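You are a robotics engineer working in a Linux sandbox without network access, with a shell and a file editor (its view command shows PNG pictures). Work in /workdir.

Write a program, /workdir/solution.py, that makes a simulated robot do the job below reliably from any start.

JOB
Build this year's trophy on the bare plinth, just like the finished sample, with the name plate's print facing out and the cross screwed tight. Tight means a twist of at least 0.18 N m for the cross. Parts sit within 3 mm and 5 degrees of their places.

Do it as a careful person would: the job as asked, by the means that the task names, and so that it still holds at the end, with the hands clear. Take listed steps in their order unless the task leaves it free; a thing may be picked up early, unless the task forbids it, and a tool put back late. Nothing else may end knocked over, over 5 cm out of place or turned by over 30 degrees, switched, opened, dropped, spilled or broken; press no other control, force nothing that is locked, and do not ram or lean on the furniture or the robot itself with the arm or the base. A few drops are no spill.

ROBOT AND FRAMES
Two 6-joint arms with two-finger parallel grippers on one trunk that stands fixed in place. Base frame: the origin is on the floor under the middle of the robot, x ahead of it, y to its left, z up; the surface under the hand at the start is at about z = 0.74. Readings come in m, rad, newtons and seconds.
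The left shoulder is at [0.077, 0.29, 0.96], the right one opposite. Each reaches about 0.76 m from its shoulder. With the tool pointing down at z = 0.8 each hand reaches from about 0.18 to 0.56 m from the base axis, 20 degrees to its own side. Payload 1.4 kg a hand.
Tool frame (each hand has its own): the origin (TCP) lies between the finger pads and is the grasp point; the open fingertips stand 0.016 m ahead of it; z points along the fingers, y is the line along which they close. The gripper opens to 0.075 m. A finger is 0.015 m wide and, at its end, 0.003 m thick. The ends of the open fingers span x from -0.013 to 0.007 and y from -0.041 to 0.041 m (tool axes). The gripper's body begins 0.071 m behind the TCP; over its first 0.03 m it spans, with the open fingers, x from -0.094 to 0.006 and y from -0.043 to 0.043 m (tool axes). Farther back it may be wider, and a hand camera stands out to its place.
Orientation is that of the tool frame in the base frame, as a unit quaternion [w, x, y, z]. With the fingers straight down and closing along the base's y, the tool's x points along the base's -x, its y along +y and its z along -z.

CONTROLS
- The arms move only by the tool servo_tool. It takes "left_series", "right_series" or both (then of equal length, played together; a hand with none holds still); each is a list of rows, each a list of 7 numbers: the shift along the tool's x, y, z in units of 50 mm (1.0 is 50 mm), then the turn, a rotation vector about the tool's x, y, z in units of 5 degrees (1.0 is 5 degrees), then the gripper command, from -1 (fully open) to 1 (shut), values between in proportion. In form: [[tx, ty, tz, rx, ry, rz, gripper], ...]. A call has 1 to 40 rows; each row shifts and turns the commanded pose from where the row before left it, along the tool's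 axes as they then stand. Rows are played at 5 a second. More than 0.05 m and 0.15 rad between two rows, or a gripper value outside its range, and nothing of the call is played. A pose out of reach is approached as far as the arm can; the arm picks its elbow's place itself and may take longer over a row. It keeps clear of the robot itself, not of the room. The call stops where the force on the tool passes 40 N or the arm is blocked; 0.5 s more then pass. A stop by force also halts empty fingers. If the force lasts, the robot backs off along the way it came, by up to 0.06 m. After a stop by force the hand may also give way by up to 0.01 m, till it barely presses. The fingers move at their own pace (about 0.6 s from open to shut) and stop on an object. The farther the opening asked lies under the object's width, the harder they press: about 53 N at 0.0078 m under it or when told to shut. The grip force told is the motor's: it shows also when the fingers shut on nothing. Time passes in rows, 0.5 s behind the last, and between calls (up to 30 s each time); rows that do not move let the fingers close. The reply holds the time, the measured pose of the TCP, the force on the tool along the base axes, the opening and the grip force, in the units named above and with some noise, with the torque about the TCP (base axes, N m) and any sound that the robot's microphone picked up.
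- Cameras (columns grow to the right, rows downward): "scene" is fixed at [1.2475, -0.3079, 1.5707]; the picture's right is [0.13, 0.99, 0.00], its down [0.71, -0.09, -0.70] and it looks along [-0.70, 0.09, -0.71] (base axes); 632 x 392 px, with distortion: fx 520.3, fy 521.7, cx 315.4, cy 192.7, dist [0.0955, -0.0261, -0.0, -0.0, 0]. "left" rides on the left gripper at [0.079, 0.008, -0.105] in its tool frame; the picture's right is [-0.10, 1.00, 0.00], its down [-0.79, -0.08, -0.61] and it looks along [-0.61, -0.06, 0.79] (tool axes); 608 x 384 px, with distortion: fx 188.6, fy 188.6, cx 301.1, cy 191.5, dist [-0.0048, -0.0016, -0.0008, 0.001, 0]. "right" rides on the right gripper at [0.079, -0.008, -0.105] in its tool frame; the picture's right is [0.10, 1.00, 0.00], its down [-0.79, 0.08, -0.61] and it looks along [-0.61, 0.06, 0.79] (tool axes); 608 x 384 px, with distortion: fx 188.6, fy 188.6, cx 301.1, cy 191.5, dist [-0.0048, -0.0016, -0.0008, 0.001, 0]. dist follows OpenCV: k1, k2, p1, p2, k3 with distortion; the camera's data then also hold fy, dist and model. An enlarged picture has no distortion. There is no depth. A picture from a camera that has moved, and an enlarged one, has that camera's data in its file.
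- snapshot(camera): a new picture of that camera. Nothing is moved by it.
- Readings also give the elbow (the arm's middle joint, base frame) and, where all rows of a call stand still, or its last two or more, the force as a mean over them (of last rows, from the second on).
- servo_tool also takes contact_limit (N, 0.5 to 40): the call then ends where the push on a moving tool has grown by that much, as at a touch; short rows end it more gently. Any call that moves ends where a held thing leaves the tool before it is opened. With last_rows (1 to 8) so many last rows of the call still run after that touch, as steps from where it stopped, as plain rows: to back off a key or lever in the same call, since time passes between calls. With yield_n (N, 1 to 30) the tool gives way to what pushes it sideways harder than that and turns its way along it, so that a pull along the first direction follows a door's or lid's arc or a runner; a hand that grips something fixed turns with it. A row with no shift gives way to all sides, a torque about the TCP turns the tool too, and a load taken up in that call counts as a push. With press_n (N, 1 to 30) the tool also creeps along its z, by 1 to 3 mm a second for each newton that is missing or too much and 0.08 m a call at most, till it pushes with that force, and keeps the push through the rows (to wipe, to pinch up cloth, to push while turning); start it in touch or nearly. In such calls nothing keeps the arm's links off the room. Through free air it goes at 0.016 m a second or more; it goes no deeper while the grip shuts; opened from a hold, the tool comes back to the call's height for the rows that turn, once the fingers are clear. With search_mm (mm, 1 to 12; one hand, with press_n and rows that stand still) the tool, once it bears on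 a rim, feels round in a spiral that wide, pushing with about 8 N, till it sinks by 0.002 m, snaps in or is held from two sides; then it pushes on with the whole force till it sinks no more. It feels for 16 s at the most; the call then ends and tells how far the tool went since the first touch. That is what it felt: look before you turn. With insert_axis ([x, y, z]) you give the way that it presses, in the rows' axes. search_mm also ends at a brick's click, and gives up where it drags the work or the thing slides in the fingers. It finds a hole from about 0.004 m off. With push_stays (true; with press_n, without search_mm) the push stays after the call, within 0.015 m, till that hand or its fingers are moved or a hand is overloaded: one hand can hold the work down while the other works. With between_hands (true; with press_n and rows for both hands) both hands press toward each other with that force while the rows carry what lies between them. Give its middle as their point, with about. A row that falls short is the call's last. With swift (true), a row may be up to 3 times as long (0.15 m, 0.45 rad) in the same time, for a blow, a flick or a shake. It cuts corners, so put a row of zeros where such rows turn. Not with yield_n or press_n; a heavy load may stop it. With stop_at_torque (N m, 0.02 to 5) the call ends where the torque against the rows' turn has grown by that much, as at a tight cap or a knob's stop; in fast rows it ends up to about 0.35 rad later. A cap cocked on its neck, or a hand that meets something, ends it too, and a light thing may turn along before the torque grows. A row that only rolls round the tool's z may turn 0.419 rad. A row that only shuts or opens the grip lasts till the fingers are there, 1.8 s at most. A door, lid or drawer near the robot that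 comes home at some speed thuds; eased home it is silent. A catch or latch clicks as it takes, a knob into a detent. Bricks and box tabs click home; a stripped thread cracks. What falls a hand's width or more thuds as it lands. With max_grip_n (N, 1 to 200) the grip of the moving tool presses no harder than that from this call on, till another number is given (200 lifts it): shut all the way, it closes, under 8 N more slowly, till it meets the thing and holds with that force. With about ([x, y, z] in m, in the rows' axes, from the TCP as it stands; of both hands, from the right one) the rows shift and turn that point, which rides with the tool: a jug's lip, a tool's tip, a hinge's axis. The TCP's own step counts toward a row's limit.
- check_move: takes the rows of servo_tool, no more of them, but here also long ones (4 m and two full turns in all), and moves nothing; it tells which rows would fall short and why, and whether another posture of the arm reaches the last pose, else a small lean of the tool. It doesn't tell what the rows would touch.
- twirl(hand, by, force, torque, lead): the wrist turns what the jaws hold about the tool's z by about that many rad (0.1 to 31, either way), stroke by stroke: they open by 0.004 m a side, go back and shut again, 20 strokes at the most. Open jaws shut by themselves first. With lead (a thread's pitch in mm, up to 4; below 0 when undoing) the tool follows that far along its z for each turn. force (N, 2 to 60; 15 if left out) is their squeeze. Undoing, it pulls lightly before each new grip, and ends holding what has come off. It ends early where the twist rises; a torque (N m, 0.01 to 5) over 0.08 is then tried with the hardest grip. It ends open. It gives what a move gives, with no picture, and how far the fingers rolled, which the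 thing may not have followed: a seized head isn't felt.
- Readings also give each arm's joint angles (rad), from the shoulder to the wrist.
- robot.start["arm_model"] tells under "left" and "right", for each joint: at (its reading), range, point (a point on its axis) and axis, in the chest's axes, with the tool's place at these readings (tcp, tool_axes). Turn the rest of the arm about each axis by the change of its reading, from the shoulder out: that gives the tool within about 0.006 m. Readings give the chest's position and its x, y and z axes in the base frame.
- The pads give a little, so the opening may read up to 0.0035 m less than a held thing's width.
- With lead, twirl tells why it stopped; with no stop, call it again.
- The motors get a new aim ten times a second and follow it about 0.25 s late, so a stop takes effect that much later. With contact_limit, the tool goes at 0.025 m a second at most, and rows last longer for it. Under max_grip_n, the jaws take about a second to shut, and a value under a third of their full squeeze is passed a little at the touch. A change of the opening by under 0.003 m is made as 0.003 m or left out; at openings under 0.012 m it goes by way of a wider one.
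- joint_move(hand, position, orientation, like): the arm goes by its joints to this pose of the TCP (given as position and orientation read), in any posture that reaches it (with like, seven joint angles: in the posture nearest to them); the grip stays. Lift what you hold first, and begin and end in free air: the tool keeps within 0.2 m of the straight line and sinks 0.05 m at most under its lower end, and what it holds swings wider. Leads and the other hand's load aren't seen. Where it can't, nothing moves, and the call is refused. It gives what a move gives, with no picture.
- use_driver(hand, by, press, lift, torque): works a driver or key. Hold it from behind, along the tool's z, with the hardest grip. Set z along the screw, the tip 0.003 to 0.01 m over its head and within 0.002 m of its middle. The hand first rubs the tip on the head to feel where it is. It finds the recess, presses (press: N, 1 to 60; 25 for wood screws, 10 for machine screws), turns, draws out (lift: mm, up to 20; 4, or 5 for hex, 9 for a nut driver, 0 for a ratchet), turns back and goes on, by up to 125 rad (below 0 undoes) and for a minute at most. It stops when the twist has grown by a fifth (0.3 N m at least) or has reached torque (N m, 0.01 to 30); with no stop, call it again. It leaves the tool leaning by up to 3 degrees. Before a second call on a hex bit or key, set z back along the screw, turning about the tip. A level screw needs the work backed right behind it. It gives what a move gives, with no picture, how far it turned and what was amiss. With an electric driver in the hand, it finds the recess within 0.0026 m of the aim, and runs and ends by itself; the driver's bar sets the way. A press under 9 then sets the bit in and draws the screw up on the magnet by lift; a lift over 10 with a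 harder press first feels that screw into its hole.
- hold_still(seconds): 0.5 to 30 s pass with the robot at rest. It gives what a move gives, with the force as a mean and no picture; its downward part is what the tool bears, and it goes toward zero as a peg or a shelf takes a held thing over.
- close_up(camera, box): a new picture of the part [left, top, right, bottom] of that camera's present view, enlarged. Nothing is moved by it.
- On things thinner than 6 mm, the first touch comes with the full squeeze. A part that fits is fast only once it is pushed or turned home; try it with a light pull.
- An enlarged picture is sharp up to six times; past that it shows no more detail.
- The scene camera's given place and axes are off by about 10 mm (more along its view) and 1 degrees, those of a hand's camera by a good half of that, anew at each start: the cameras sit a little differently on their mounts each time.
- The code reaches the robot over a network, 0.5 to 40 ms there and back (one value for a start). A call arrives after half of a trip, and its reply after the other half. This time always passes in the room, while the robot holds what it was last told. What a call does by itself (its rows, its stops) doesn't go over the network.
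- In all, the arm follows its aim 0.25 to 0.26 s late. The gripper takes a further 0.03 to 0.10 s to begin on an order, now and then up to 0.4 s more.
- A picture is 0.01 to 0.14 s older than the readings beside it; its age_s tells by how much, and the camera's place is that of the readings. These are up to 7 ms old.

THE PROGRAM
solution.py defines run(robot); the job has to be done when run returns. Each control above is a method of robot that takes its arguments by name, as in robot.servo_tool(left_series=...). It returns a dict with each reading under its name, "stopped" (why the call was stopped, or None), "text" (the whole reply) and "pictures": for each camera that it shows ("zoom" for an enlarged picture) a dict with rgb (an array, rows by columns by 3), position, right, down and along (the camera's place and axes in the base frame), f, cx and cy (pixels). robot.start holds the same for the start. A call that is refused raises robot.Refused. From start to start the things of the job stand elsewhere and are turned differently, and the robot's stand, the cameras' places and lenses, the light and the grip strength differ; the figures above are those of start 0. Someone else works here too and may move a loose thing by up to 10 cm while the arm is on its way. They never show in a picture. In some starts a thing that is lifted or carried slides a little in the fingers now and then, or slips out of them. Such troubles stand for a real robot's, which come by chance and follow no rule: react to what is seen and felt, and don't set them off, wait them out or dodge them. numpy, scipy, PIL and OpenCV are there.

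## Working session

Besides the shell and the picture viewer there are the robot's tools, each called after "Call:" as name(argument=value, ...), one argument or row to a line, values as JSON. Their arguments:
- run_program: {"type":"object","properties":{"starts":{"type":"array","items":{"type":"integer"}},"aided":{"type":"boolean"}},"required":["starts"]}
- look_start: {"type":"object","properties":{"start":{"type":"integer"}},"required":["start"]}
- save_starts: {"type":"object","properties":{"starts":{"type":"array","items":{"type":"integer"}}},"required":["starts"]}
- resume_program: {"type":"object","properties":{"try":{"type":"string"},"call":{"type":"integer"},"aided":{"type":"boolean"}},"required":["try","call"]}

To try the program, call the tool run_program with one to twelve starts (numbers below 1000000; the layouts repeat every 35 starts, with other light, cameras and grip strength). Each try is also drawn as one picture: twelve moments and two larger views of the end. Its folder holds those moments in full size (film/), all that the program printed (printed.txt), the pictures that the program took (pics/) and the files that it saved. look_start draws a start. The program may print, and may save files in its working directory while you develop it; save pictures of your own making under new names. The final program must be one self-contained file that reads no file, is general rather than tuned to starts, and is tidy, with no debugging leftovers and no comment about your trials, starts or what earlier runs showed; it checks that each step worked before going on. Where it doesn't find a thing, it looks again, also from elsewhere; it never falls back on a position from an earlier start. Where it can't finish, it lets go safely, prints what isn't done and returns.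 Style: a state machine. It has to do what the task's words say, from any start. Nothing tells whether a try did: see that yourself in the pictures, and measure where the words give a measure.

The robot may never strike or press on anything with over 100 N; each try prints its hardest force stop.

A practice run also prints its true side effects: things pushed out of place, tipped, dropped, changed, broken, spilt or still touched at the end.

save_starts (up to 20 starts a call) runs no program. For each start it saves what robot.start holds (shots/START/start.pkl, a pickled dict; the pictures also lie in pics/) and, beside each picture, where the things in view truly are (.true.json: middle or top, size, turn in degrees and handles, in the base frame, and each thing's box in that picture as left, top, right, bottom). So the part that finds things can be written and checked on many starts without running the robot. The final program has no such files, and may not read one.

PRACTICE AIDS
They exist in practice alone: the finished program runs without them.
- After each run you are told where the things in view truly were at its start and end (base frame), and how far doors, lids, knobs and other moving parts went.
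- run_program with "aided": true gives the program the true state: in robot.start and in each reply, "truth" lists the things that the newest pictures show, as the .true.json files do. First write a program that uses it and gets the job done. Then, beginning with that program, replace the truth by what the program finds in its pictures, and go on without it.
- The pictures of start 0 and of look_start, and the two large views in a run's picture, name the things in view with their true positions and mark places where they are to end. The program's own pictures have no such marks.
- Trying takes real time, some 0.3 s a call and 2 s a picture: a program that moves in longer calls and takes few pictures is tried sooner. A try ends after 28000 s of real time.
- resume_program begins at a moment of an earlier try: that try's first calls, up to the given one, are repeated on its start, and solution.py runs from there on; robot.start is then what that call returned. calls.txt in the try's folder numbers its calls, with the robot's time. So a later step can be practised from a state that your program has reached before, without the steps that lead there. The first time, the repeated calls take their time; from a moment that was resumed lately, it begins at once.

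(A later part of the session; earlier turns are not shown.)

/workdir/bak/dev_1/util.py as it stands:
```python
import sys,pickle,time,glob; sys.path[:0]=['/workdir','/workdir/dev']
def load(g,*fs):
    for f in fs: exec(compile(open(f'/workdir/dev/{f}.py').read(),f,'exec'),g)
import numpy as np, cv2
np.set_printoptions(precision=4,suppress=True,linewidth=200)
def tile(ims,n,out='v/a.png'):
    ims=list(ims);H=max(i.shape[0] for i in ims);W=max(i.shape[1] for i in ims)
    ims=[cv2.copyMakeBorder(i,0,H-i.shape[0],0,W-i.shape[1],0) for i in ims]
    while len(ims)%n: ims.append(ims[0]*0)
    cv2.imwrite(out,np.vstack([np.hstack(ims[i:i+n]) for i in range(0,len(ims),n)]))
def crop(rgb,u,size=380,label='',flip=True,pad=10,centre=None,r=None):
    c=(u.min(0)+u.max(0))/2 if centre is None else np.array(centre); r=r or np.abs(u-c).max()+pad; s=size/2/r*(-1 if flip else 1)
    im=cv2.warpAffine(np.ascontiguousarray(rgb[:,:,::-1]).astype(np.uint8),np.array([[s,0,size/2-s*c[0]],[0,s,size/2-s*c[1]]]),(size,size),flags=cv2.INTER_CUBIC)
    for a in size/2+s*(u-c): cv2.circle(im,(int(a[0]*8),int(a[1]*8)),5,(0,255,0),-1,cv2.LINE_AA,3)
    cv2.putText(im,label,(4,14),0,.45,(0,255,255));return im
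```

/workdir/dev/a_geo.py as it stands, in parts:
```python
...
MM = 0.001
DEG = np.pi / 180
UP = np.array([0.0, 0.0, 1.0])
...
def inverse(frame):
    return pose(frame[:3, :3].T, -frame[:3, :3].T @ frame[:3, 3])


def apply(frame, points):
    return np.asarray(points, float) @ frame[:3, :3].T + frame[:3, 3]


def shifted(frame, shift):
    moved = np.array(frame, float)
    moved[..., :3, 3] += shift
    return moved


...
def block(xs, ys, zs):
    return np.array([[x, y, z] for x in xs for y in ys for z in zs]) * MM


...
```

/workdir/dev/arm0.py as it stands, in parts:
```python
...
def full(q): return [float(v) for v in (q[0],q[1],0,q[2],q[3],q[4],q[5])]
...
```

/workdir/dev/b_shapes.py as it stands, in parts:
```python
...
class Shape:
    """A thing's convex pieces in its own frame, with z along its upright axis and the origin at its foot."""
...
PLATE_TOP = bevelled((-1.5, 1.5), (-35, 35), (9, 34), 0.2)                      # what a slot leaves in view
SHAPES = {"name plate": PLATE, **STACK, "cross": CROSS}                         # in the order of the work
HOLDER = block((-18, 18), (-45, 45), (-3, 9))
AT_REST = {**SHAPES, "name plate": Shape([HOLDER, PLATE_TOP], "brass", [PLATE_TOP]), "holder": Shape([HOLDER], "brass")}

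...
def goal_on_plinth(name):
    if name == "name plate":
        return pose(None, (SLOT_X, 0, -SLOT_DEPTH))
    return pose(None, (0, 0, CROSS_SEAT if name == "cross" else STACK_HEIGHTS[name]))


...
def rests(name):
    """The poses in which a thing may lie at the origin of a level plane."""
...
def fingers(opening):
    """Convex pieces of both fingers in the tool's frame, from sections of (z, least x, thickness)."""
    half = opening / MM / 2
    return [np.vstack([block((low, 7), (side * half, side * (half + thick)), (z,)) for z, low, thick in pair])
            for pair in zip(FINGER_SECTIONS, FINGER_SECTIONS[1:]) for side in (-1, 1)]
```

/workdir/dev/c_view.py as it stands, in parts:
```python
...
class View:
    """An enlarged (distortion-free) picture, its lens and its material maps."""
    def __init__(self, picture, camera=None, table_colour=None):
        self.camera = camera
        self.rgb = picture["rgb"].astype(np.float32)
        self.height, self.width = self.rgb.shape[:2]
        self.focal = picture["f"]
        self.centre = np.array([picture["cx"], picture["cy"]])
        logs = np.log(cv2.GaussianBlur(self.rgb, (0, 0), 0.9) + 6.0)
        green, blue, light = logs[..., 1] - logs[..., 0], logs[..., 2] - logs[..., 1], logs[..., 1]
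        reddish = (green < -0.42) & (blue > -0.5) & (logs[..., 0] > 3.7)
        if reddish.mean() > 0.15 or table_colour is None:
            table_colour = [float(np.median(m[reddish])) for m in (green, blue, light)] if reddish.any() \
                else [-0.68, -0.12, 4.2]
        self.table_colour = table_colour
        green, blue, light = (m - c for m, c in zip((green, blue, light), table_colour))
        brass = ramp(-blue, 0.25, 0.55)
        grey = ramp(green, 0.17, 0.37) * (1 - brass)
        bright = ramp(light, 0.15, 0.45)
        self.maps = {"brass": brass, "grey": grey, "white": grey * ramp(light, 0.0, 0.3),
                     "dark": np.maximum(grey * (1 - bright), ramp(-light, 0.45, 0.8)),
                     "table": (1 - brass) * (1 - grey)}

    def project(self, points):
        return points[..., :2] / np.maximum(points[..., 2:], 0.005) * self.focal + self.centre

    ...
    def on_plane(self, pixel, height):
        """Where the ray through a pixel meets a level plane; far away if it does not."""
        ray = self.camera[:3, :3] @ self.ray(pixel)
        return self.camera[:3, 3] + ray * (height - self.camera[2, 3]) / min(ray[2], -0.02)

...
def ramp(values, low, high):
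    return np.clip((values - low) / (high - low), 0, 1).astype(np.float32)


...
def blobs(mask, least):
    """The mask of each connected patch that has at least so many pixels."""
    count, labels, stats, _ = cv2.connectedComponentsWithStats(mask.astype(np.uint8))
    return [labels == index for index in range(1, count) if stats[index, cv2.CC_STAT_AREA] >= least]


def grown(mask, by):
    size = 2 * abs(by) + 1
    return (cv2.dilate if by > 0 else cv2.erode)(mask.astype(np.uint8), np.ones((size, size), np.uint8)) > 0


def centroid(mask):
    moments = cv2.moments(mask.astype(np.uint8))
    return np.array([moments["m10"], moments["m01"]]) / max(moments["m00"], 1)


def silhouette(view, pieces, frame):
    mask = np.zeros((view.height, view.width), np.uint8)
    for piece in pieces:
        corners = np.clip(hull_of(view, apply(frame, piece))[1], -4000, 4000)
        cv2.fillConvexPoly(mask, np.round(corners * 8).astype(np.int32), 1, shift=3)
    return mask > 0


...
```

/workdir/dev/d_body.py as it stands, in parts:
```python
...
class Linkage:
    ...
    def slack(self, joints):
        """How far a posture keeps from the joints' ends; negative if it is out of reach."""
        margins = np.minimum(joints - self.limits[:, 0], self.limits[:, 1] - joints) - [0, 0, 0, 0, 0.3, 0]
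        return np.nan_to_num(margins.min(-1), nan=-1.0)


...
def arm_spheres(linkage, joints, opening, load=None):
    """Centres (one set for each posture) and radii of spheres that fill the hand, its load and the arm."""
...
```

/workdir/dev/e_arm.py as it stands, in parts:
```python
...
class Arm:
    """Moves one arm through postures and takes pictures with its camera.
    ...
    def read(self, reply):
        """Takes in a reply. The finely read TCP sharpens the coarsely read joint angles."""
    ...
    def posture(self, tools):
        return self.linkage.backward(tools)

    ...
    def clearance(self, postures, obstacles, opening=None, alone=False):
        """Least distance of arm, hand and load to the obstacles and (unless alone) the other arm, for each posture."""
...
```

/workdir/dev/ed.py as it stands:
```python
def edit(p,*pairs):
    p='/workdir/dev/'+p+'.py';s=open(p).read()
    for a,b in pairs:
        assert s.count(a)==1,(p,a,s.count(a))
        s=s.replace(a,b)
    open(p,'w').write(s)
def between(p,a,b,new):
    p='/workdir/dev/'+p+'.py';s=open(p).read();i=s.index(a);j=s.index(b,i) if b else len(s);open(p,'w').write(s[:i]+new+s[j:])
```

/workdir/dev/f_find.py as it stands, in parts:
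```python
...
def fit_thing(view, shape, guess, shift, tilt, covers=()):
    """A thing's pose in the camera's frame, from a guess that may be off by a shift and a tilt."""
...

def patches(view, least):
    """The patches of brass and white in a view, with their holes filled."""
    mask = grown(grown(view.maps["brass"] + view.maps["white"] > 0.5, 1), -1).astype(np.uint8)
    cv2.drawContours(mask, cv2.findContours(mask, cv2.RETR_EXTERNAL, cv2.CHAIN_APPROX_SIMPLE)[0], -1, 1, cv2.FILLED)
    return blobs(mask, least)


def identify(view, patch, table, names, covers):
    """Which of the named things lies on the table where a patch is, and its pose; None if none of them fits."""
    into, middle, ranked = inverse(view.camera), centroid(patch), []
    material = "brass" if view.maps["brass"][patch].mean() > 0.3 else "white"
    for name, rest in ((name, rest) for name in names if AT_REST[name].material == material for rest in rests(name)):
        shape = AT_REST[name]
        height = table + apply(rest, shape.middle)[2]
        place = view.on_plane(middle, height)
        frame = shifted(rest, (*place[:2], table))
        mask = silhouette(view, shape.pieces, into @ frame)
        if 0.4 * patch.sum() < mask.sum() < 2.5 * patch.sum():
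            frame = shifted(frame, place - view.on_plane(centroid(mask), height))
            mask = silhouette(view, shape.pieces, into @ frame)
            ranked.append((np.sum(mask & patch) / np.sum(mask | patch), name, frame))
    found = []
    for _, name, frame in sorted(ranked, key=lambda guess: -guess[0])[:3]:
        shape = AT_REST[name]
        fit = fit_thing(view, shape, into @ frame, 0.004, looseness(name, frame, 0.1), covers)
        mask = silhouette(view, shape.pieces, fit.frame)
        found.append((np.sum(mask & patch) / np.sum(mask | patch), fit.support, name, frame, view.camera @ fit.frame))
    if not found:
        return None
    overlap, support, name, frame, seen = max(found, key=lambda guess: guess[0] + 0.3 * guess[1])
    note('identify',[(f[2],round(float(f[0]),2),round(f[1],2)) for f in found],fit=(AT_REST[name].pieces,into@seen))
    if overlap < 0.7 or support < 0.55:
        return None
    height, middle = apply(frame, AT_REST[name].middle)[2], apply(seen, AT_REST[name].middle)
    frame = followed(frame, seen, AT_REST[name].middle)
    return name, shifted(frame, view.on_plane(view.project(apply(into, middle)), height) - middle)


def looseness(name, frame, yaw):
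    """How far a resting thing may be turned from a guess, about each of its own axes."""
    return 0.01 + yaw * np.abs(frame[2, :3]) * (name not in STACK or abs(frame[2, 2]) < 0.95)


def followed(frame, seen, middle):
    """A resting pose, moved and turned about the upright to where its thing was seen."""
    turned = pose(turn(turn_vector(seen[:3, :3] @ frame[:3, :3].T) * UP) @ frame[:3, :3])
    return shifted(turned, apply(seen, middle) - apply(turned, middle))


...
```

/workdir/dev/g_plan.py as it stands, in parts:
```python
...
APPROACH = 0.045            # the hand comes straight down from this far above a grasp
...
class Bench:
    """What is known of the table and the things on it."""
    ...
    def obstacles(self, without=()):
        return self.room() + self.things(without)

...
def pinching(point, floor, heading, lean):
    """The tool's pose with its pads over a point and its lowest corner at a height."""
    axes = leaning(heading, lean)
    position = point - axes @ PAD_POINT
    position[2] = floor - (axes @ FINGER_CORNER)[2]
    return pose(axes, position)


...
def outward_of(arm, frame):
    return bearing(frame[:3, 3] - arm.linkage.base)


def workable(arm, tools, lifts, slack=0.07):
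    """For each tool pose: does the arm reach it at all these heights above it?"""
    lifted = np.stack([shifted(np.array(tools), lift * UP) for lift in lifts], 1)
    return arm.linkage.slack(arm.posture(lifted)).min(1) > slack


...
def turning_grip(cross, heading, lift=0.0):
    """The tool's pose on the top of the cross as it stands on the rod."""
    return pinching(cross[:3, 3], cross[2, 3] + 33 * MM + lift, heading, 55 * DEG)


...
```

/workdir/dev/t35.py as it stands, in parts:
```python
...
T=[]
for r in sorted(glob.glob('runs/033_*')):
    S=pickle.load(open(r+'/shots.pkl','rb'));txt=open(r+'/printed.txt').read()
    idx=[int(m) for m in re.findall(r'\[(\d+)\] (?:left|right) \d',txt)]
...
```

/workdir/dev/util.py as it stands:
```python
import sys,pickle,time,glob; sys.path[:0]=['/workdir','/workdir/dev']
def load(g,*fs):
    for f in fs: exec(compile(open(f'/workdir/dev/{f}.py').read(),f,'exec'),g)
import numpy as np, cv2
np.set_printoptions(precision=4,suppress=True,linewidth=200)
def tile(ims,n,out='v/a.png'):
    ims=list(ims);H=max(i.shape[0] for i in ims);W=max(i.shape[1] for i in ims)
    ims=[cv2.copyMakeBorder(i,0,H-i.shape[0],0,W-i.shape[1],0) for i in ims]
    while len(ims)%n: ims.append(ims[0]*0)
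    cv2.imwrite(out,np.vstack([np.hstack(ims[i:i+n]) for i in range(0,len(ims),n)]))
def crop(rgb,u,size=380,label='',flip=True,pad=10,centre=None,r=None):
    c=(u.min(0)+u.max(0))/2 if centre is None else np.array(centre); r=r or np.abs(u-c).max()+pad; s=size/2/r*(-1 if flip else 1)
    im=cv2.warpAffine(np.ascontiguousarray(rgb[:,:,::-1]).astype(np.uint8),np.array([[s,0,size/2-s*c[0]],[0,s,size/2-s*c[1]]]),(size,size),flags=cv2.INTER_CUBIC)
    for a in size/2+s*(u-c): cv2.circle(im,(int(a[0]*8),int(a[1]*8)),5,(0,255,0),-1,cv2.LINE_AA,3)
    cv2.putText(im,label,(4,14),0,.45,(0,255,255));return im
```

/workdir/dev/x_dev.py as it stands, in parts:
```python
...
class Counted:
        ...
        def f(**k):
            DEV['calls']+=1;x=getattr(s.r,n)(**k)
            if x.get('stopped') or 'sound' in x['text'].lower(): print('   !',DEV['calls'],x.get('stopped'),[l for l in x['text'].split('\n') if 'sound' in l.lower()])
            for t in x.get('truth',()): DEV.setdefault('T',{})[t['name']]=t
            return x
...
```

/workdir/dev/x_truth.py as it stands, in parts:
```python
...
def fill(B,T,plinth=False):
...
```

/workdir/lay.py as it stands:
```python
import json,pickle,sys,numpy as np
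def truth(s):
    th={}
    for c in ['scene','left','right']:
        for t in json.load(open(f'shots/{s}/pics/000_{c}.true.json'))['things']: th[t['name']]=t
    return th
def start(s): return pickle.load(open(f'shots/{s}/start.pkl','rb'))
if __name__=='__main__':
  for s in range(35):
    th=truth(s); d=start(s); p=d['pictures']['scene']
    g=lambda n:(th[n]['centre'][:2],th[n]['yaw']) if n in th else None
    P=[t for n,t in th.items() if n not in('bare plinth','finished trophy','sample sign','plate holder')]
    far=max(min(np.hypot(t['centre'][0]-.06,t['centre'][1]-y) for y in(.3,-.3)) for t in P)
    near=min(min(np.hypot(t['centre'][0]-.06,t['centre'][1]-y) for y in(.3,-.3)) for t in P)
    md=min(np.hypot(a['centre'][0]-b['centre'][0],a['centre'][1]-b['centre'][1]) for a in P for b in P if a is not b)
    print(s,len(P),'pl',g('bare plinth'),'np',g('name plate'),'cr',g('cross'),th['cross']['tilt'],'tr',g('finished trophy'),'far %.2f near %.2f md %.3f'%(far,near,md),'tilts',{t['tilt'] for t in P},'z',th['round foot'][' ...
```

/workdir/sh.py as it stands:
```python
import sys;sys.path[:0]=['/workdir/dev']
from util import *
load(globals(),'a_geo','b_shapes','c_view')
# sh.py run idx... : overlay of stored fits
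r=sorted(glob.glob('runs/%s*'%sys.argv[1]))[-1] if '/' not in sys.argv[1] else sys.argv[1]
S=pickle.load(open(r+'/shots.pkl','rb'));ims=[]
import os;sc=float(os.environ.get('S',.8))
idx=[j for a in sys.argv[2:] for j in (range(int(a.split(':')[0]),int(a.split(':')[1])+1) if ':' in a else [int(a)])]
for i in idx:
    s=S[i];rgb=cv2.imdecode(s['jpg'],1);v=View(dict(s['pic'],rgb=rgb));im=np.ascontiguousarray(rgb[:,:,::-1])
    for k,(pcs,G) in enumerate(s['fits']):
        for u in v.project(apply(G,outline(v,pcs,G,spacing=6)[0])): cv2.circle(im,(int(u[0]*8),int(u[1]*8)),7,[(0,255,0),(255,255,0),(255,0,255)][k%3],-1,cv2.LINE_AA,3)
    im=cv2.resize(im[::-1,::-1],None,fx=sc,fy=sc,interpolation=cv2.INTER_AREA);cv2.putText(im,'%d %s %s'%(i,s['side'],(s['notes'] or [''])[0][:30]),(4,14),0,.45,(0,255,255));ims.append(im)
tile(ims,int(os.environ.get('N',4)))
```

View /workdir/v/a.png

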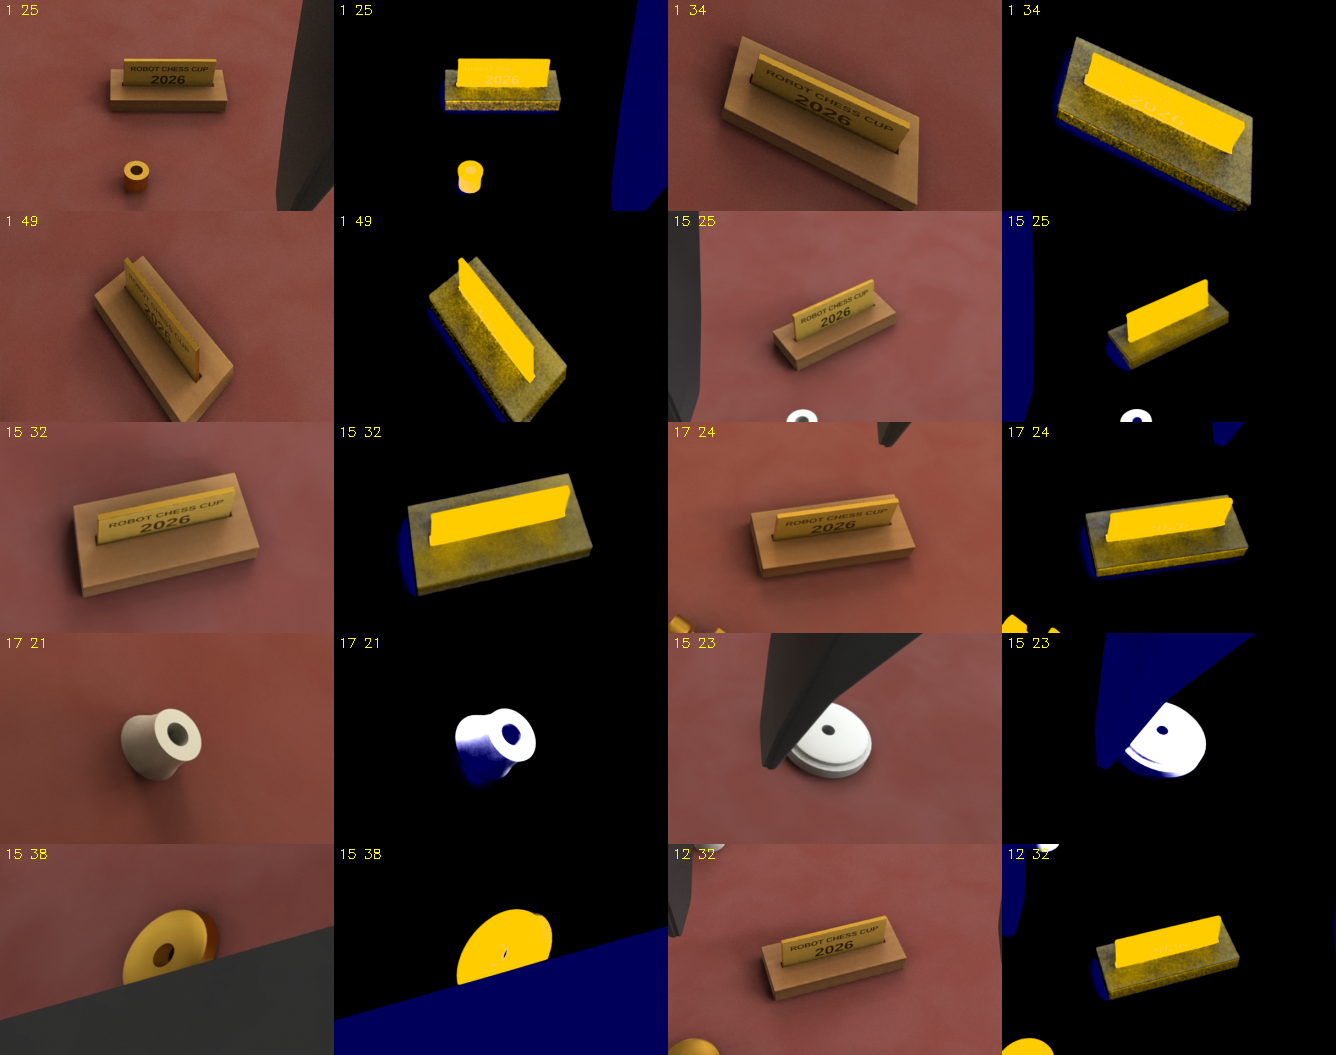

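```bash
cd /workdir; cat > dev/t38.py <<'E'
from util import *
load(globals(),'a_geo','b_shapes','c_view','d_body','e_arm','f_find')
ims=[]
def chan(v):
    logs=np.log(cv2.GaussianBlur(v.rgb,(0,0),.9)+6)
    g,b,l=logs[...,1]-logs[...,0],logs[...,2]-logs[...,1],logs[...,1]
    return [m-c for m,c in zip((g,b,l),v.table_colour)]
for r,i in [(1,25),(1,34),(15,32),(17,24),(17,21),(15,23),(15,38),(9,8),(0,31),(12,27)]:
    s=pickle.load(open('runs/033_start%d/shots.pkl'%r,'rb'))[i];rgb=cv2.imdecode(s['jpg'],1);v=View(dict(s['pic'],rgb=rgb),s['camera'],s['colour'])
    g,b,l=chan(v)
    cm=lambda m,a,b: cv2.applyColorMap((np.clip((m-a)/(b-a),0,1)*255).astype(np.uint8),cv2.COLORMAP_TURBO)
    for im in (rgb[:,:,::-1],cm(g,-.2,.8),cm(-b,-.2,.8),cm(l,-1,1)):
        im=cv2.resize(np.ascontiguousarray(im[::-1,::-1]),None,fx=.3,fy=.3,interpolation=cv2.INTER_AREA);ims.append(im)
bar=np.tile(cm(np.linspace(0,1,182)[None],0,1),(115,1,1));bar[::3,::18]=0;ims.append(bar)
tile(ims,8)
E
python3 dev/t38.py
```

```text
(no output)
```

View /workdir/v/a.png

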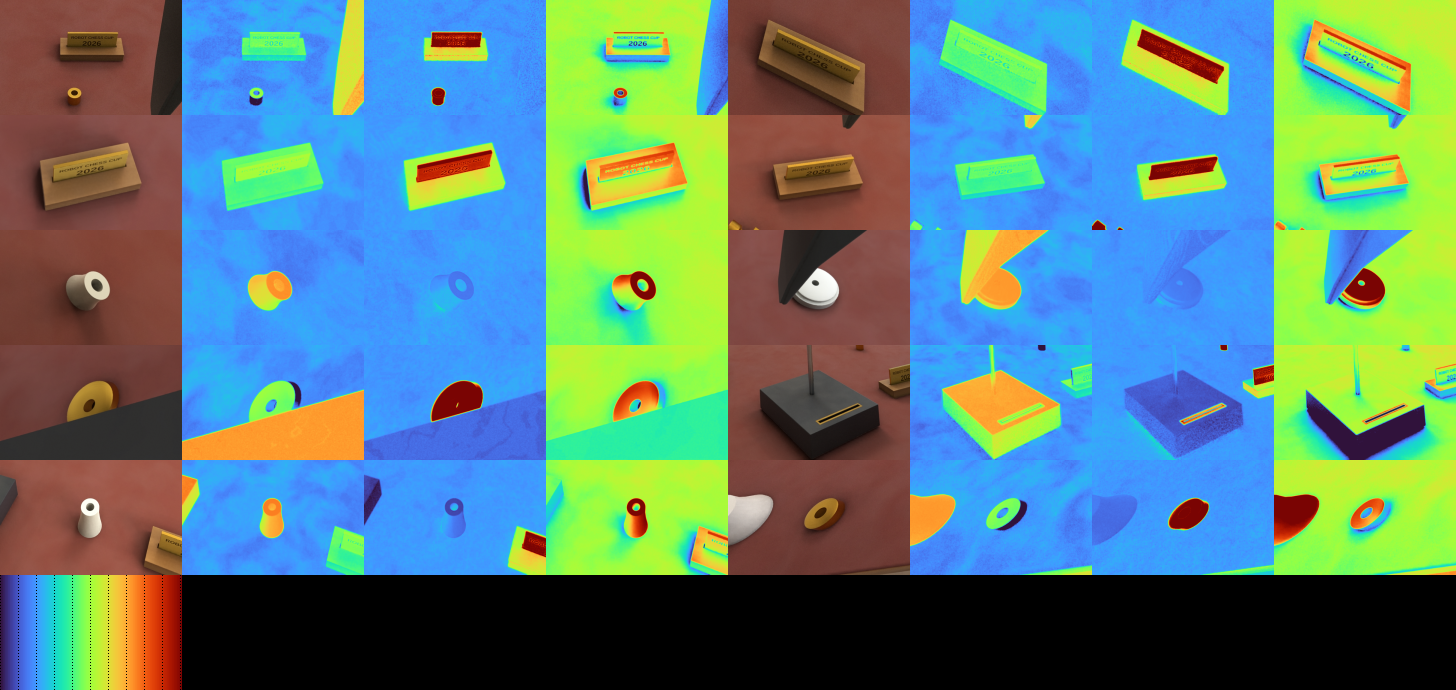

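```bash
cd /workdir; S=0.85 N=3 python3 sh.py runs/033_start0 22 33 38 41 44 32
```

```text
(no output)
```

View /workdir/v/a.png

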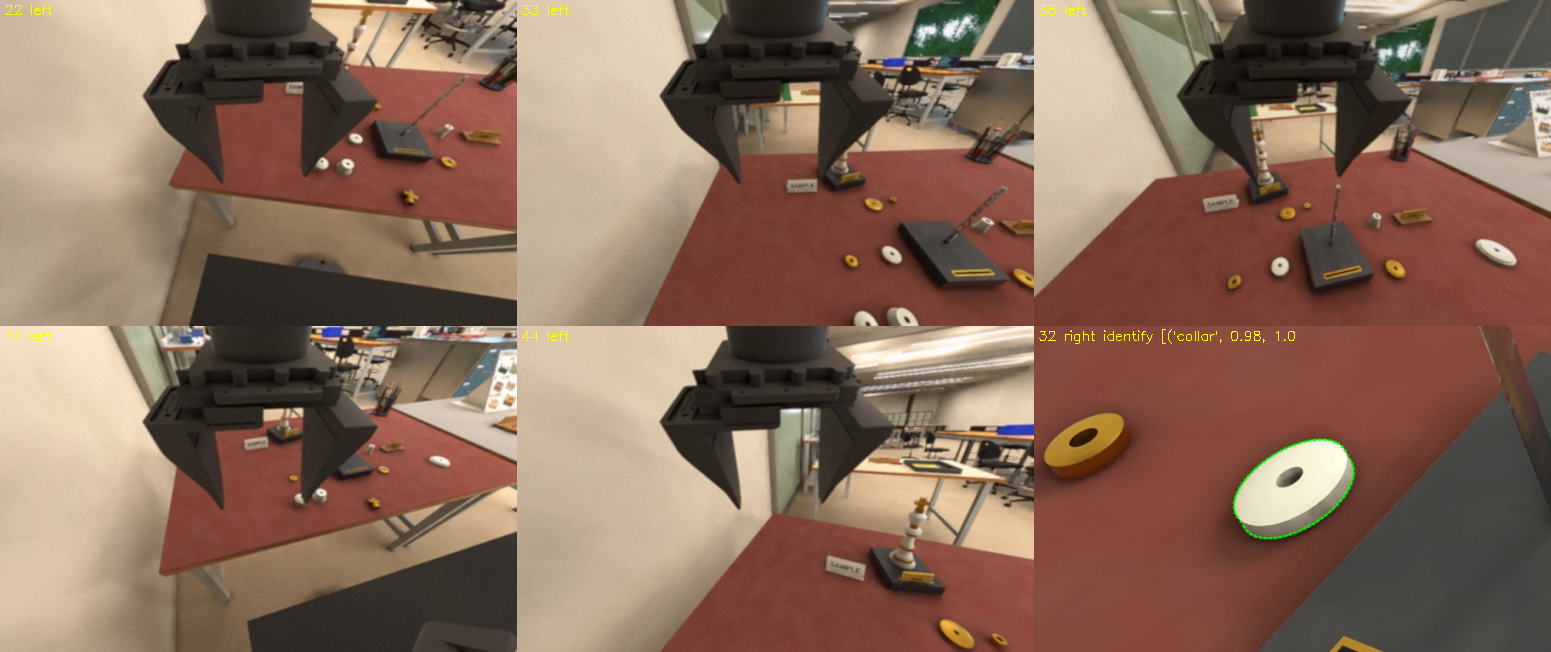

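```bash
cd /workdir; python3 - <<'E'
import sys;sys.path.insert(0,'dev')
from ed import *
edit('c_view',('''        brass = ramp(-blue, 0.25, 0.55)
''','''        brass, yellow = ramp(-blue, 0.25, 0.55), ramp(-blue, 0.14, 0.26)
'''),('''{"brass": brass, "grey": grey, "white": grey * ramp(light, 0.0, 0.3),''','''{"brass": brass, "yellow": yellow, "grey": grey, "white": grey * ramp(light, 0.0, 0.3),'''),
('"table": (1 - brass) * (1 - grey)}','"table": (1 - yellow) * (1 - grey)}'))
edit('b_shapes',('Shape([HOLDER, PLATE_TOP], "brass", [PLATE_TOP]), "holder": Shape([HOLDER], "brass")}','Shape([HOLDER, PLATE_TOP], "yellow", [PLATE_TOP]), "holder": Shape([HOLDER], "yellow")}'))
between('f_find','def patches(','def looseness(','''def patches(view, least):
    """The patches of yellow and white in a view, with their holes filled."""
    mask = grown(grown(view.maps["yellow"] + view.maps["white"] > 0.5, 1), -1).astype(np.uint8)
    cv2.drawContours(mask, cv2.findContours(mask, cv2.RETR_EXTERNAL, cv2.CHAIN_APPROX_SIMPLE)[0], -1, 1, cv2.FILLED)
    return blobs(mask, least)


def identify(view, patch, table, names, covers):
    """Which of the named things lies on the table where a patch is, and its pose; None unless one clearly fits best."""
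    into, middle, ranked = inverse(view.camera), centroid(patch), []
    white, occupied = view.maps["yellow"][patch].mean() < 0.3, patch | (view.maps["table"] < 0.5)
    for name, rest in ((name, rest) for name in names if (AT_REST[name].material == "white") == white for rest in rests(name)):
        shape = AT_REST[name]
        height = table + apply(rest, shape.middle)[2]
        place = view.on_plane(middle, height)
        frame = shifted(rest, (*place[:2], table))
        mask = silhouette(view, shape.pieces, into @ frame)
        if 0.4 * patch.sum() < mask.sum() < 2.5 * patch.sum():
            frame = shifted(frame, place - view.on_plane(centroid(mask), height))
            mask = silhouette(view, shape.pieces, into @ frame)
            ranked.append((np.sum(mask & occupied) / np.sum(mask | patch), name, frame))
    found, tried = {}, Counter()
    for _, name, frame in sorted(ranked, key=lambda guess: -guess[0]):
        if tried[name] < 3 and tried.total() < 6:
            tried[name] += 1
            fit = fit_thing(view, AT_REST[name], into @ frame, 0.004, looseness(name, frame, 0.1), covers)
            mask = silhouette(view, AT_REST[name].pieces, fit.frame)
            score = min(np.sum(mask & occupied) / np.sum(mask | patch), fit.support)
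            if name not in found or score > found[name][0]:
                found[name] = score, name, frame, view.camera @ fit.frame
    best = sorted(found.values(), key=lambda guess: -guess[0])
    if best: note('identify',[(f[1],round(float(f[0]),2)) for f in best[:2]],fit=(AT_REST[best[0][1]].pieces,into@best[0][3]))
    if not best or best[0][0] < max([0.75] + [guess[0] + 0.1 for guess in best[1:]]):
        return None
    _, name, frame, seen = best[0]
    height, middle = apply(frame, AT_REST[name].middle)[2], apply(seen, AT_REST[name].middle)
    frame = followed(frame, seen, AT_REST[name].middle)
    return name, shifted(frame, view.on_plane(view.project(apply(into, middle)), height) - middle)


''')
E
cat > dev/t39.py <<'E'
from util import *
load(globals(),'a_geo','b_shapes','c_view','d_body','e_arm','f_find')
import re
def note(*a,**k): print('     ',*a[1:],end='')
for r in sorted(glob.glob('runs/033_*')):
    S=pickle.load(open(r+'/shots.pkl','rb'));txt=open(r+'/printed.txt').read();print(r)
    for i in sorted({int(m) for m in re.findall(r'\[(\d+)\] (?:identify|clutter)',txt)}):
        s=S[i];v=View(dict(s['pic'],rgb=cv2.imdecode(s['jpg'],1)),s['camera'],s['colour'])
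        cov=[apply(inverse(s['mount']),p) for p in fingers(s['w'])]
        P=sorted(patches(v,200),key=lambda p:np.linalg.norm(centroid(p)-[304,192]))
        t=time.time();print(i,end='');f=identify(v,P[0],.74,[n for n in AT_REST if n!='holder'],cov);print('' if f else 'NONE','%.1f'%(time.time()-t))
E
python3 -V; OMP_NUM_THREADS=1 python3 dev/t39.py | sed 's/  */ /g' | paste - - | column -t -s$'\t' | cut -c1-170
```

```text
Python 3.13.15bash: column: command not found
```

```bash
cd /workdir; OMP_NUM_THREADS=1 python3 dev/t39.py | sed "s/  */ /g; s/[]['(),]//g" | paste - - - | cut -c1-190
```

```text
runs/033_start0	20 cross 0.91 medium ring 0.2 0.6	21 medium ring 0.97 small ring 0.41 0.6
24 cone 0.99 collar 0.34 0.5	27 name plate 0.98 large ring 0.18 0.5	28 name plate 0.97 large ring 0.16 0.5
29 name plate 0.98 large ring 0.17 0.5	30 name plate 0.98 large ring 0.18 0.5	31 stem 0.98 crown 0.23 0.4
32 collar 1.0 crown 0.77 0.5	34 small ring 0.9 neck 0.44 0.6	36 round foot 1.0 crown 0.15 0.5
39 large ring 0.96 medium ring 0.48 0.6	40 neck 0.94 small ring 0.44 0.5	runs/033_start1
20 stem 0.99 collar 0.18 0.5	21 large ring 0.91 medium ring 0.18 0.6	22 cross 0.95 small ring 0.25 0.5
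23 round foot 0.98 collar 0.26 0.4	24 neck 0.94 small ring 0.34 0.4	25 name plate 0.7NONE 0.3
29 cone 0.99 crown 0.43 0.5	30 small ring 0.94 neck 0.55 0.5	33 name plate 0.91 large ring 0.14 0.5
34 name plate 0.94 large ring 0.15 0.5	35 name plate 0.94 large ring 0.17 0.5	36 crown 0.99 collar 0.8 0.5
37 medium ring 0.97 small ring 0.32 0.6	39 collar 0.99 crown 0.85 0.4	40 round foot 0.2NONE 0.1
42 name plate 0.92 medium ring 0.27 0.6	47 round foot 0.19NONE 0.1	49 name plate 0.96 large ring 0.2 0.5
51 round foot 0.15NONE 0.1	52 name plate 0.86 large ring 0.38 0.4	runs/033_start12
27 small ring 0.97 neck 0.29 0.6	28 neck 0.88 small ring 0.22 0.2	29 round foot 0.98 crown 0.21 0.4
30 medium ring 0.95 small ring 0.32 0.6	31 large ring 0.97 medium ring 0.24 0.6	32 name plate 0.87 large ring 0.24 0.5
33 stem 0.99 crown 0.34 0.4	35 cone 0.99 collar 0.52 0.5	36 collar 0.99 crown 0.84 0.4
37 crown 0.98 collar 0.72 0.5	39 round foot 0.29NONE 0.1	41 cross 0.97 small ring 0.24 0.6
runs/033_start15	20 cone 0.99 collar 0.33 0.6	21 neck 0.86 small ring 0.15 0.2
22 cross 0.95 small ring 0.27 0.6	23 round foot 0.57 crown 0.4NONE 0.5	24 stem 0.98 crown 0.18 0.4
25 name plate 0.92 large ring 0.24 0.4	27 small ring 0.93 neck 0.59 0.6	28 crown 0.98 collar 0.92NONE 0.5
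29 collar 0.99 crown 0.81 0.4	32 name plate 0.98 large ring 0.13 0.5	33 large ring 0.95 medium ring 0.19 0.6
35 round foot 0.15NONE 0.1	38 medium ring 0.65 small ring 0.27NONE 0.6	39 round foot 0.99 cone 0.26 0.4
41 round foot 0.17NONE 0.1	45 name plate 0.93 large ring 0.1 0.5	46 name plate 0.95 large ring 0.11 0.5
runs/033_start17	20 small ring 0.94 neck 0.42 0.6	21 stem 0.98 collar 0.22 0.3
22 collar 0.96 crown 0.73 0.6	23 cross 0.93 small ring 0.27 0.6	24 name plate 0.95 large ring 0.17 0.5
25 medium ring 0.95 small ring 0.29 0.6	26 round foot 0.99 collar 0.29 0.4	30 crown 0.99 collar 0.8 0.6
31 large ring 0.93 medium ring 0.34 0.6	34 neck 0.95 small ring 0.28 0.5	36 cone 0.99 stem 0.3 0.5
37 round foot 0.19NONE 0.1	40 stem 0.98 crown 0.2 0.3	41 name plate 0.95 large ring 0.2 0.5
42 name plate 0.95 large ring 0.18 0.5	45 round foot 0.27NONE 0.1	runs/033_start9
```

```bash
cd /workdir; cat dev/e12.py dev/e15.py; cat dev/t28.py; python3 - <<'E'
import lay,numpy as np
for s in range(35):
    t=lay.truth(s);p=np.array(t.get('bare plinth',{'centre':[.57,-.01]})['centre'][:2])
    P={n:np.array(x['centre'][:2]) for n,x in t.items() if n not in('bare plinth','finished trophy','sample sign','plate holder')}
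    print(s,'cup %.2f sign %.2f'%(min(np.linalg.norm(q-p-[.37,-.49]) for q in P.values()),min(np.linalg.norm(q-p-[.233,.29]) for q in P.values())),end=' | ')
E
```

```text
def tr(robot,A,n='cross'):
    r=robot.snapshot(camera='scene');T={t['name']:t for t in r['truth']}
    print('      truth',[(t['centre'],t['yaw'],t['tilt'],t['foot_top_z']) for t in (T.get(n),T.get('bare plinth')) if t])
    return T
def main(robot):
    J=restore(RESUME,robot);A=J.arm;B=J.bench;tip,offset=J.tip,J.offset
    out=outward_of(A,tip);h0=heading_of(A.tool)
    tools=np.array([carrying(shifted(tip,(offset[2]-.0015-.002*(h0-h)/2/np.pi)*UP),J.hold,h) for h in np.linspace(h0,out-38*DEG,20)])
    A.move(A.posture(tools),.006)
    note('turn',(heading_of(A.tool)-h0)/DEG,((A.tool@J.hold)[:3,3]-tip[:3,3])/MM,A.force,A.reply[A.side+'_ft_torque']);print(tr(robot,A)['cross'])
    cross=A.tool@J.hold;cross=standing(*cross[:3,3],bearing(cross[:3,0]))
    A.set_opening(.045);A.load=None
    A.glide([shifted(A.tool,-.03*level(heading_of(A.tool))+.02*UP)]);tr(robot,A)
    A.set_opening(.026)
    def grip(c,h,lift=0): return pinching(c[:3,3],c[2,3]+.033+lift,h,55*DEG)
    def look(h):
        nonlocal cross
        seen=J.lookout.measure(A,'cross',cross,.003,(.01,.01,.1))
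        return seen
    B.built.append('cross')
    for k in range(11):
        hs=out+55*DEG-(out+55*DEG-bearing(cross[:3,0]))%(np.pi/2);he=out-45*DEG
        if k==0: A.glide([grip(cross,heading_of(A.tool),.02)])
        A.move(A.posture(np.array([grip(cross,h,.004) for h in np.linspace(heading_of(A.tool),hs,20)])),.02)
        seen=look(hs);cross=shifted(cross,seen[:3,3]-cross[:3,3])
        note('settle',A.settle(grip(cross,hs),(.001,.001,.0007),PAD_POINT))
        A.set_opening(0,max_grip_n=200);note('closed',A.opening/MM,A.reply[A.side+'_finger_force'],A.force,A.reply[A.side+'_ft_torque'])
        hold=inverse(A.tool)@cross;h0=heading_of(A.tool);marks=np.linspace(h0,he,4 if k<5 else 7)
        for a,b in zip(marks,marks[1:]):
            A.move(A.posture(np.array([carrying(shifted(cross,-.002*(h0-h)/2/np.pi*UP),hold,h) for h in np.linspace(a,b,8)[1:]])),.006)
            note('turn',k,(heading_of(A.tool)-h0)/DEG,((A.tool@hold)[:3,3]-cross[:3,3])/MM,A.force,A.reply[A.side+'_ft_torque'],A.opening/MM);T=tr(robot,A)
        cross=A.tool@hold;cross=standing(*cross[:3,3],bearing(cross[:3,0]))
        A.set_opening(.026);look(he);tr(robot,A)
        J.cross=cross;checkpoint(J,'stroke %d'%k)
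        if abs(T['bare plinth']['yaw']+90)>10: break
def tr(robot,A,n='cross'):
    r=robot.snapshot(camera='scene');T={t['name']:t for t in r['truth']}
    print('      truth',[(t['centre'][2],t['yaw']) for t in (T.get(n),T.get('bare plinth')) if t],T.get('crown',{}).get('yaw'))
    return T
def hold_down(J,robot):
    A=J.arm;H=A.other;B=J.bench;side=np.sign(H.linkage.base[1])
    point=apply(B.plinth,(-.008,side*.046,0));best=[]
    sweep=A.posture(np.array([pinching(J.cross[:3,3],J.cross[2,3]+.033,outward_of(A,J.cross)+h*DEG,55*DEG) for h in(-45,0,50)]))
    for lean in np.arange(20,60,5)*DEG:
        for h in np.arange(-60,61,10)*DEG:
            t=pinching(point,point[2],outward_of(H,B.plinth)+h,lean)
            if workable(H,[t],(0,.04))[0]:
                q=H.posture(shifted(t,.012*UP))[None];g=min(H.clearance(q,B.obstacles(),0,alone=True)[0]+.01,H.apart(q,A,sweep,0)[0]-.02,.02)
                best.append((-g*100+abs(lean-.6)+abs(h)*.5,g,lean/DEG,h/DEG,t))
    best.sort(key=lambda b:b[0]);note(*best[0][:4]);t=best[0][4]
    H.set_opening(0.0)
    H.go(H.posture(shifted(t,.04*UP)),B.obstacles())
    seen=H.camera@J.lookout.measure_plinth(H);t=shifted(t,seen[:3,3]-B.plinth[:3,3])
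    H.glide([shifted(t,.003*UP)])
    H.move(H.posture(shifted(t,-.002*UP))[None],.004)
    K=np.array([80,80,80,10,10,10.]);a0=H.links+SAG;p0=H.tool[:3,3]
    for f in (6,14,22):
        Jc=H.linkage.jacobian(H.joints,apply(H.tool,FINGER_CORNER))[:3]
        H.play(np.linspace(H.aim,a0+Jc.T@(-f*UP)/K,4)[1:]);H.play([H.aim]*2)
        tau=H.linkage.jacobian(H.joints).T@np.r_[H.force,H.reply[H.side+'_ft_torque']]
        note('press',f,(H.tool[:3,3]-t[:3,3])/MM,H.force)
def jt(A): return 'tau',A.linkage.jacobian(A.joints).T@np.r_[A.force,A.reply[A.side+'_ft_torque']],'dq',(A.motors-A.aim+SAG)/MM
def main(robot):
    J=restore(RESUME,robot);A=J.arm;B=J.bench;cross=J.cross
    out=outward_of(A,cross)
    def look(h): return J.lookout.measure(A,'cross',cross,.003,(.01,.01,.1))
    hs=out+55*DEG-(out+55*DEG-bearing(cross[:3,0]))%(np.pi/2);he=out-45*DEG
    def grip(c,h,lift=0): return pinching(c[:3,3],c[2,3]+.033+lift,h,55*DEG)
    A.move(A.posture(np.array([grip(cross,h,.004) for h in np.linspace(heading_of(A.tool),hs,20)])),.02,free=True)
    hold_down(J,robot)
    seen=look(hs);cross=shifted(cross,seen[:3,3]-cross[:3,3])
    note('settle',A.settle(grip(cross,hs),(.001,.001,.0007),PAD_POINT))
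    A.set_opening(0,max_grip_n=200);note('closed',A.opening/MM,A.force,A.reply[A.side+'_ft_torque'])
    hold=inverse(A.tool)@cross;h0=heading_of(A.tool);marks=np.linspace(h0,h0-30*DEG,2)
    for a,b in zip(marks,marks[1:]):
        old=A.play
        def play(*a,**k): r=old(*a,**k);note('  play',A.reply[A.side+'_ft_torque'],*jt(A));return r
        A.play=play
        A.move(A.posture(np.array([carrying(cross,hold,h) for h in np.linspace(a,b,6)[1:]])),.006);del A.play
        A.read(robot.hold_still(seconds=1));note('  still',A.reply[A.side+'_ft_torque'],*jt(A))
        note('turn',(heading_of(A.tool)-h0)/DEG,(b-h0)/DEG,((A.tool@hold)[:3,3]-cross[:3,3])/MM,A.force,A.reply[A.side+'_ft_torque'],A.opening/MM,A.reply[A.other.side+'_contact_force']);T=tr(robot,A)
        if abs(T['bare plinth']['yaw']+90)>12: break
    A.set_opening(.045);cross=cross@pose(turn(-20*DEG*UP));seen=look(0);cross=standing(*seen[:3,3],bearing(seen[:3,0]));h=heading_of(A.tool);h=h+wrap(4*(bearing(cross[:3,0])-h))/4
    note('grip kind',wrap(2*(bearing(cross[:3,0])-h))/2/DEG)
    deep=pinching(cross[:3,3]+.003*level(h),cross[2,3]+.014,h,55*DEG)
    A.glide([shifted(deep,.02*UP),deep]);note(A.settle(deep,(.001,.001,.001),PAD_POINT))
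    A.set_opening(0,max_grip_n=200);note('closed',A.opening/MM,A.force,A.reply[A.side+'_ft_torque']);tr(robot,A)
    hold=inverse(A.tool)@cross;h0=heading_of(A.tool)
    K=np.array([80,80,80,10,10,10.]);a0=A.aim.copy();Jc=A.linkage.jacobian(A.joints,cross[:3,3])
    for j in (3,4,5):
      for d in (.04,.08,-.04,-.08,0):
        A.play([a0+d*np.eye(6)[j]]*3);note('joint',j,d,*jt(A))
from util import *
import lay
def note(*a,**k): pass
load(globals(),'a_geo','b_shapes','c_view','d_body','e_arm','f_find','g_plan','x_truth')
class R: pass
for s in map(int,sys.argv[1:]) if sys.argv[1:] else range(35):
    T=lay.truth(s)
    if 'bare plinth' not in T: continue
    r=R();r.start=lay.start(s);arms=[Arm(r,x) for x in('left','right')];arms[0].other,arms[1].other=arms[::-1];B=Bench();fill(B,T,True);out=[]
    t0=time.time()
    for n in SHAPES:
        F=B.loose[n]
        for k in range(3):
            g=plan_grasps(arms,B,n,F)
            if not g: out.append(n[:7]+':NONE');break
            g=g[0];t=F@inverse(g.hold);out.append('%s%s%.0f'%('' if g.direct else '*',g.arm.side[0],lean_of(t)/DEG)+('(%.0f)'%(g.cost%20) if g.cost%20>5 else ''))
            if g.direct: break
            g.arm.opening=g.opening-.016
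            try: F=plan_relay(g.arm,B,n,g.hold,F);out.append('->(%.2f %.2f)'%tuple(F[:2,3]))
            except Trouble as e: out.append(str(e));break
        if n=='name plate': B.loose['holder']=B.loose[n]
        del B.loose[n];B.built.append(n)
    c=B.plinth@goal_on_plinth('cross')
    try:
        A,h=plan_strokes(arms,B,c);out.append('| %s %.0f'%(A.side[0],(h-outward_of(A,c))/DEG))
        t=plan_hold_down(A.other,B,A.posture(np.array([turning_grip(c,h+k*45*DEG) for k in range(3)])));out.append('hold %.0f %.0f %s'%(lean_of(t)/DEG,(heading_of(t)-outward_of(A.other,c))/DEG,np.round(apply(inverse(B.plinth)@t,PAD_POINT)[:2]/MM)))
    except Trouble as e: out.append(str(e))
    print(s,' '.join(out),'%.1fs'%(time.time()-t0))
0 cup 0.39 sign 0.23 | 1 cup 0.29 sign 0.16 | 2 cup 0.34 sign 0.21 | 3 cup 0.26 sign 0.11 | 4 cup 0.30 sign 0.11 | 5 cup 0.33 sign 0.25 | 6 cup 0.30 sign 0.16 | 7 cup 0.29 sign 0.18 | 8 cup 0.29 sign 0.25 | 9 cup 0.33 sign 0.18 | 10 cup 0.28 sign 0.13 | 11 cup 0.36 sign 0.18 | 12 cup 0.37 sign 0.19 | 13 cup 0.34 sign 0.17 | 14 cup 0.32 sign 0.29 | 15 cup 0.31 sign 0.28 | 16 cup 0.22 sign 0.21 | 17 cup 0.37 sign 0.13 | 18 cup 0.37 sign 0.23 | 19 cup 0.26 sign 0.20 | 20 cup 0.34 sign 0.11 | 21 cup 0.25 sign 0.23 | 22 cup 0.36 sign 0.19 | 23 cup 0.42 sign 0.17 | 24 cup 0.30 sign 0.11 | 25 cup 0.24 sign 0.21 | 26 cup 0.34 sign 0.23 | 27 cup 0.20 sign 0.22 | 28 cup 0.40 sign 0.14 | 29 cup 0.27 sign 0.12 | 30 cup 0.29 sign 0.14 | 31 cup 0.38 sign 0.34 | 32 cup 0.31 sign 0.20 | 33 cup 0.36 sign 0.20 | 34 cup 0.28 sign 0.26 | 
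```

```bash
cd /workdir; cat > dev/t40.py <<'E'
from util import *
import lay
from scipy.spatial.distance import cdist
def note(*a,**k): pass
load(globals(),'a_geo','b_shapes','c_view','d_body','e_arm','f_find','g_plan','x_truth')
class R: pass
seen=set()
for s in range(35):
    T=lay.truth(s)
    if 'bare plinth' not in T: T['bare plinth']=dict(centre=[.57,-.01 if s==9 else -.11,.84],yaw=-90)
    key=tuple(T['bare plinth']['centre'][:2])
    if key in seen: continue
    seen.add(key)
    r=R();r.start=lay.start(s);arms=[Arm(r,x) for x in('left','right')];arms[0].other,arms[1].other=arms[::-1];B=Bench();fill(B,T,True);B.loose={};B.built=list(SHAPES)
    c=B.plinth@goal_on_plinth('cross');out=[]
    for A in arms:
        H=A.other
        hs=outward_of(A,c)+np.arange(-70,71,10)*DEG
        Q=A.posture(np.array([turning_grip(c,h) for h in hs]));sl=A.linkage.slack(Q);gp=np.nan_to_num(A.clearance(Q,B.obstacles(SHAPES),.026,True))
        ok=(sl>.05)&(gp>.003)
        points=apply(B.plinth,block((-8,-35,30),(-48,48),(0,)))
        ch=[(i,l,a) for i in range(len(points)) for l in np.arange(15,65,5) for a in np.arange(-80,81,10)]
        tools=np.array([pinching(points[i],points[i][2],outward_of(H,B.plinth)+a*DEG,l*DEG) for i,l,a in ch])
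        keep=workable(H,tools,(0,APPROACH));ch=np.array(ch)[keep];P=H.posture(shifted(tools[keep],.012*UP))
        if not len(P): out.append(A.side[0]+' none');continue
        g1=H.clearance(P,B.obstacles(),0.,True);ch,P,g1=ch[g1>.004],P[g1>.004],g1[g1>.004]
        if not len(P): out.append(A.side[0]+' no room');continue
        C,rr=arm_spheres(H.linkage,P,0.);G=[]
        for q,o in zip(Q,ok):
            if not o: G.append(np.full(len(P),-1.));continue
            c2,r2=arm_spheres(A.linkage,q,.026)
            G.append((cdist(C.reshape(-1,3),c2[0])-r2).min(1).reshape(len(P),-1).__sub__(rr).min(1))
        G=np.array(G);W=np.array([G[k:k+11].min(0) for k in range(5)]);k,j=np.unravel_index(W.argmax(),W.shape)
        out.append('%s range %s win %d gap %.0f own %.0f at %s'%(A.side[0],''.join('#' if o else '.' for o in ok),-70+10*k,W.max()/MM,g1[j]/MM,ch[j]))
    print(s,key,' | '.join(out))
E
OMP_NUM_THREADS=1 python3 dev/t40.py
```

```text
0 (0.52, -0.01) l range .#############. win -60 gap 75 own 13 at [ 2 60 50] | r range .#############. win -40 gap 75 own 13 at [  3  60 -50]
1 (0.37, -0.01) l range ############### win -70 gap 79 own 13 at [ 4 60 70] | r range ############### win -30 gap 79 own 13 at [  5  60 -70]
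2 (0.47, -0.11) l range ..###########.. win -50 gap 76 own 13 at [ 2 60 40] | r range ############### win -30 gap 76 own 13 at [  5  60 -60]
3 (0.42, -0.11) l range .#############. win -60 gap 79 own 13 at [ 2 60 40] | r range ############### win -30 gap 79 own 13 at [  5  60 -70]
4 (0.42, 0.09) l range ############### win -70 gap 79 own 13 at [ 4 60 70] | r range .#############. win -40 gap 78 own 13 at [  3  60 -40]
5 (0.47, -0.01) l range ############### win -70 gap 77 own 13 at [ 2 60 40] | r range ############### win -30 gap 77 own 13 at [  5  60 -70]
6 (0.42, -0.06) l range ############### win -70 gap 80 own 13 at [ 2 60 30] | r range ############### win -30 gap 79 own 13 at [  5  60 -70]
8 (0.42, 0.04) l range ############### win -70 gap 78 own 13 at [ 4 60 70] | r range ############### win -30 gap 79 own 13 at [  3  60 -30]
9 (0.57, -0.01) l range ...#########... win -70 gap -1000 own 6 at [ 0 40 50] | r range ..###########.. win -50 gap 70 own 13 at [  5  60 -50]
10 (0.47, 0.09) l range ############### win -70 gap 76 own 13 at [ 4 60 60] | r range ..###########.. win -50 gap 74 own 13 at [  3  60 -40]
11 (0.42, -0.01) l range ############### win -70 gap 79 own 13 at [ 2 60 30] | r range ############### win -30 gap 78 own 13 at [  3  60 -30]
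14 (0.37, -0.06) l range ############### win -70 gap 79 own 13 at [ 2 60 20] | r range ############### win -30 gap 80 own 13 at [  5  60 -70]
15 (0.37, 0.04) l range ############### win -70 gap 80 own 13 at [ 4 60 70] | r range ############### win -30 gap 79 own 13 at [  5  60 -70]
18 (0.52, -0.11) l range ...#########... win -70 gap -1000 own 6 at [ 0 40 60] | r range ############### win -30 gap 74 own 13 at [  1  60 -40]
20 (0.47, 0.04) l range ############### win -70 gap 77 own 13 at [ 4 60 70] | r range .#############. win -40 gap 78 own 13 at [  3  60 -40]
23 (0.47, -0.06) l range .#############. win -60 gap 78 own 13 at [ 2 60 40] | r range ############### win -30 gap 78 own 13 at [  5  60 -70]
29 (0.52, -0.06) l range ..###########.. win -50 gap 74 own 13 at [ 4 60 70] | r range .#############. win -50 gap 74 own 13 at [  5  60 -60]
31 (0.57, -0.11) l range .....#####..... win -70 gap -1000 own 7 at [ 0 40 60] | r range .#############. win -40 gap 73 own 13 at [  1  60 -50]
```

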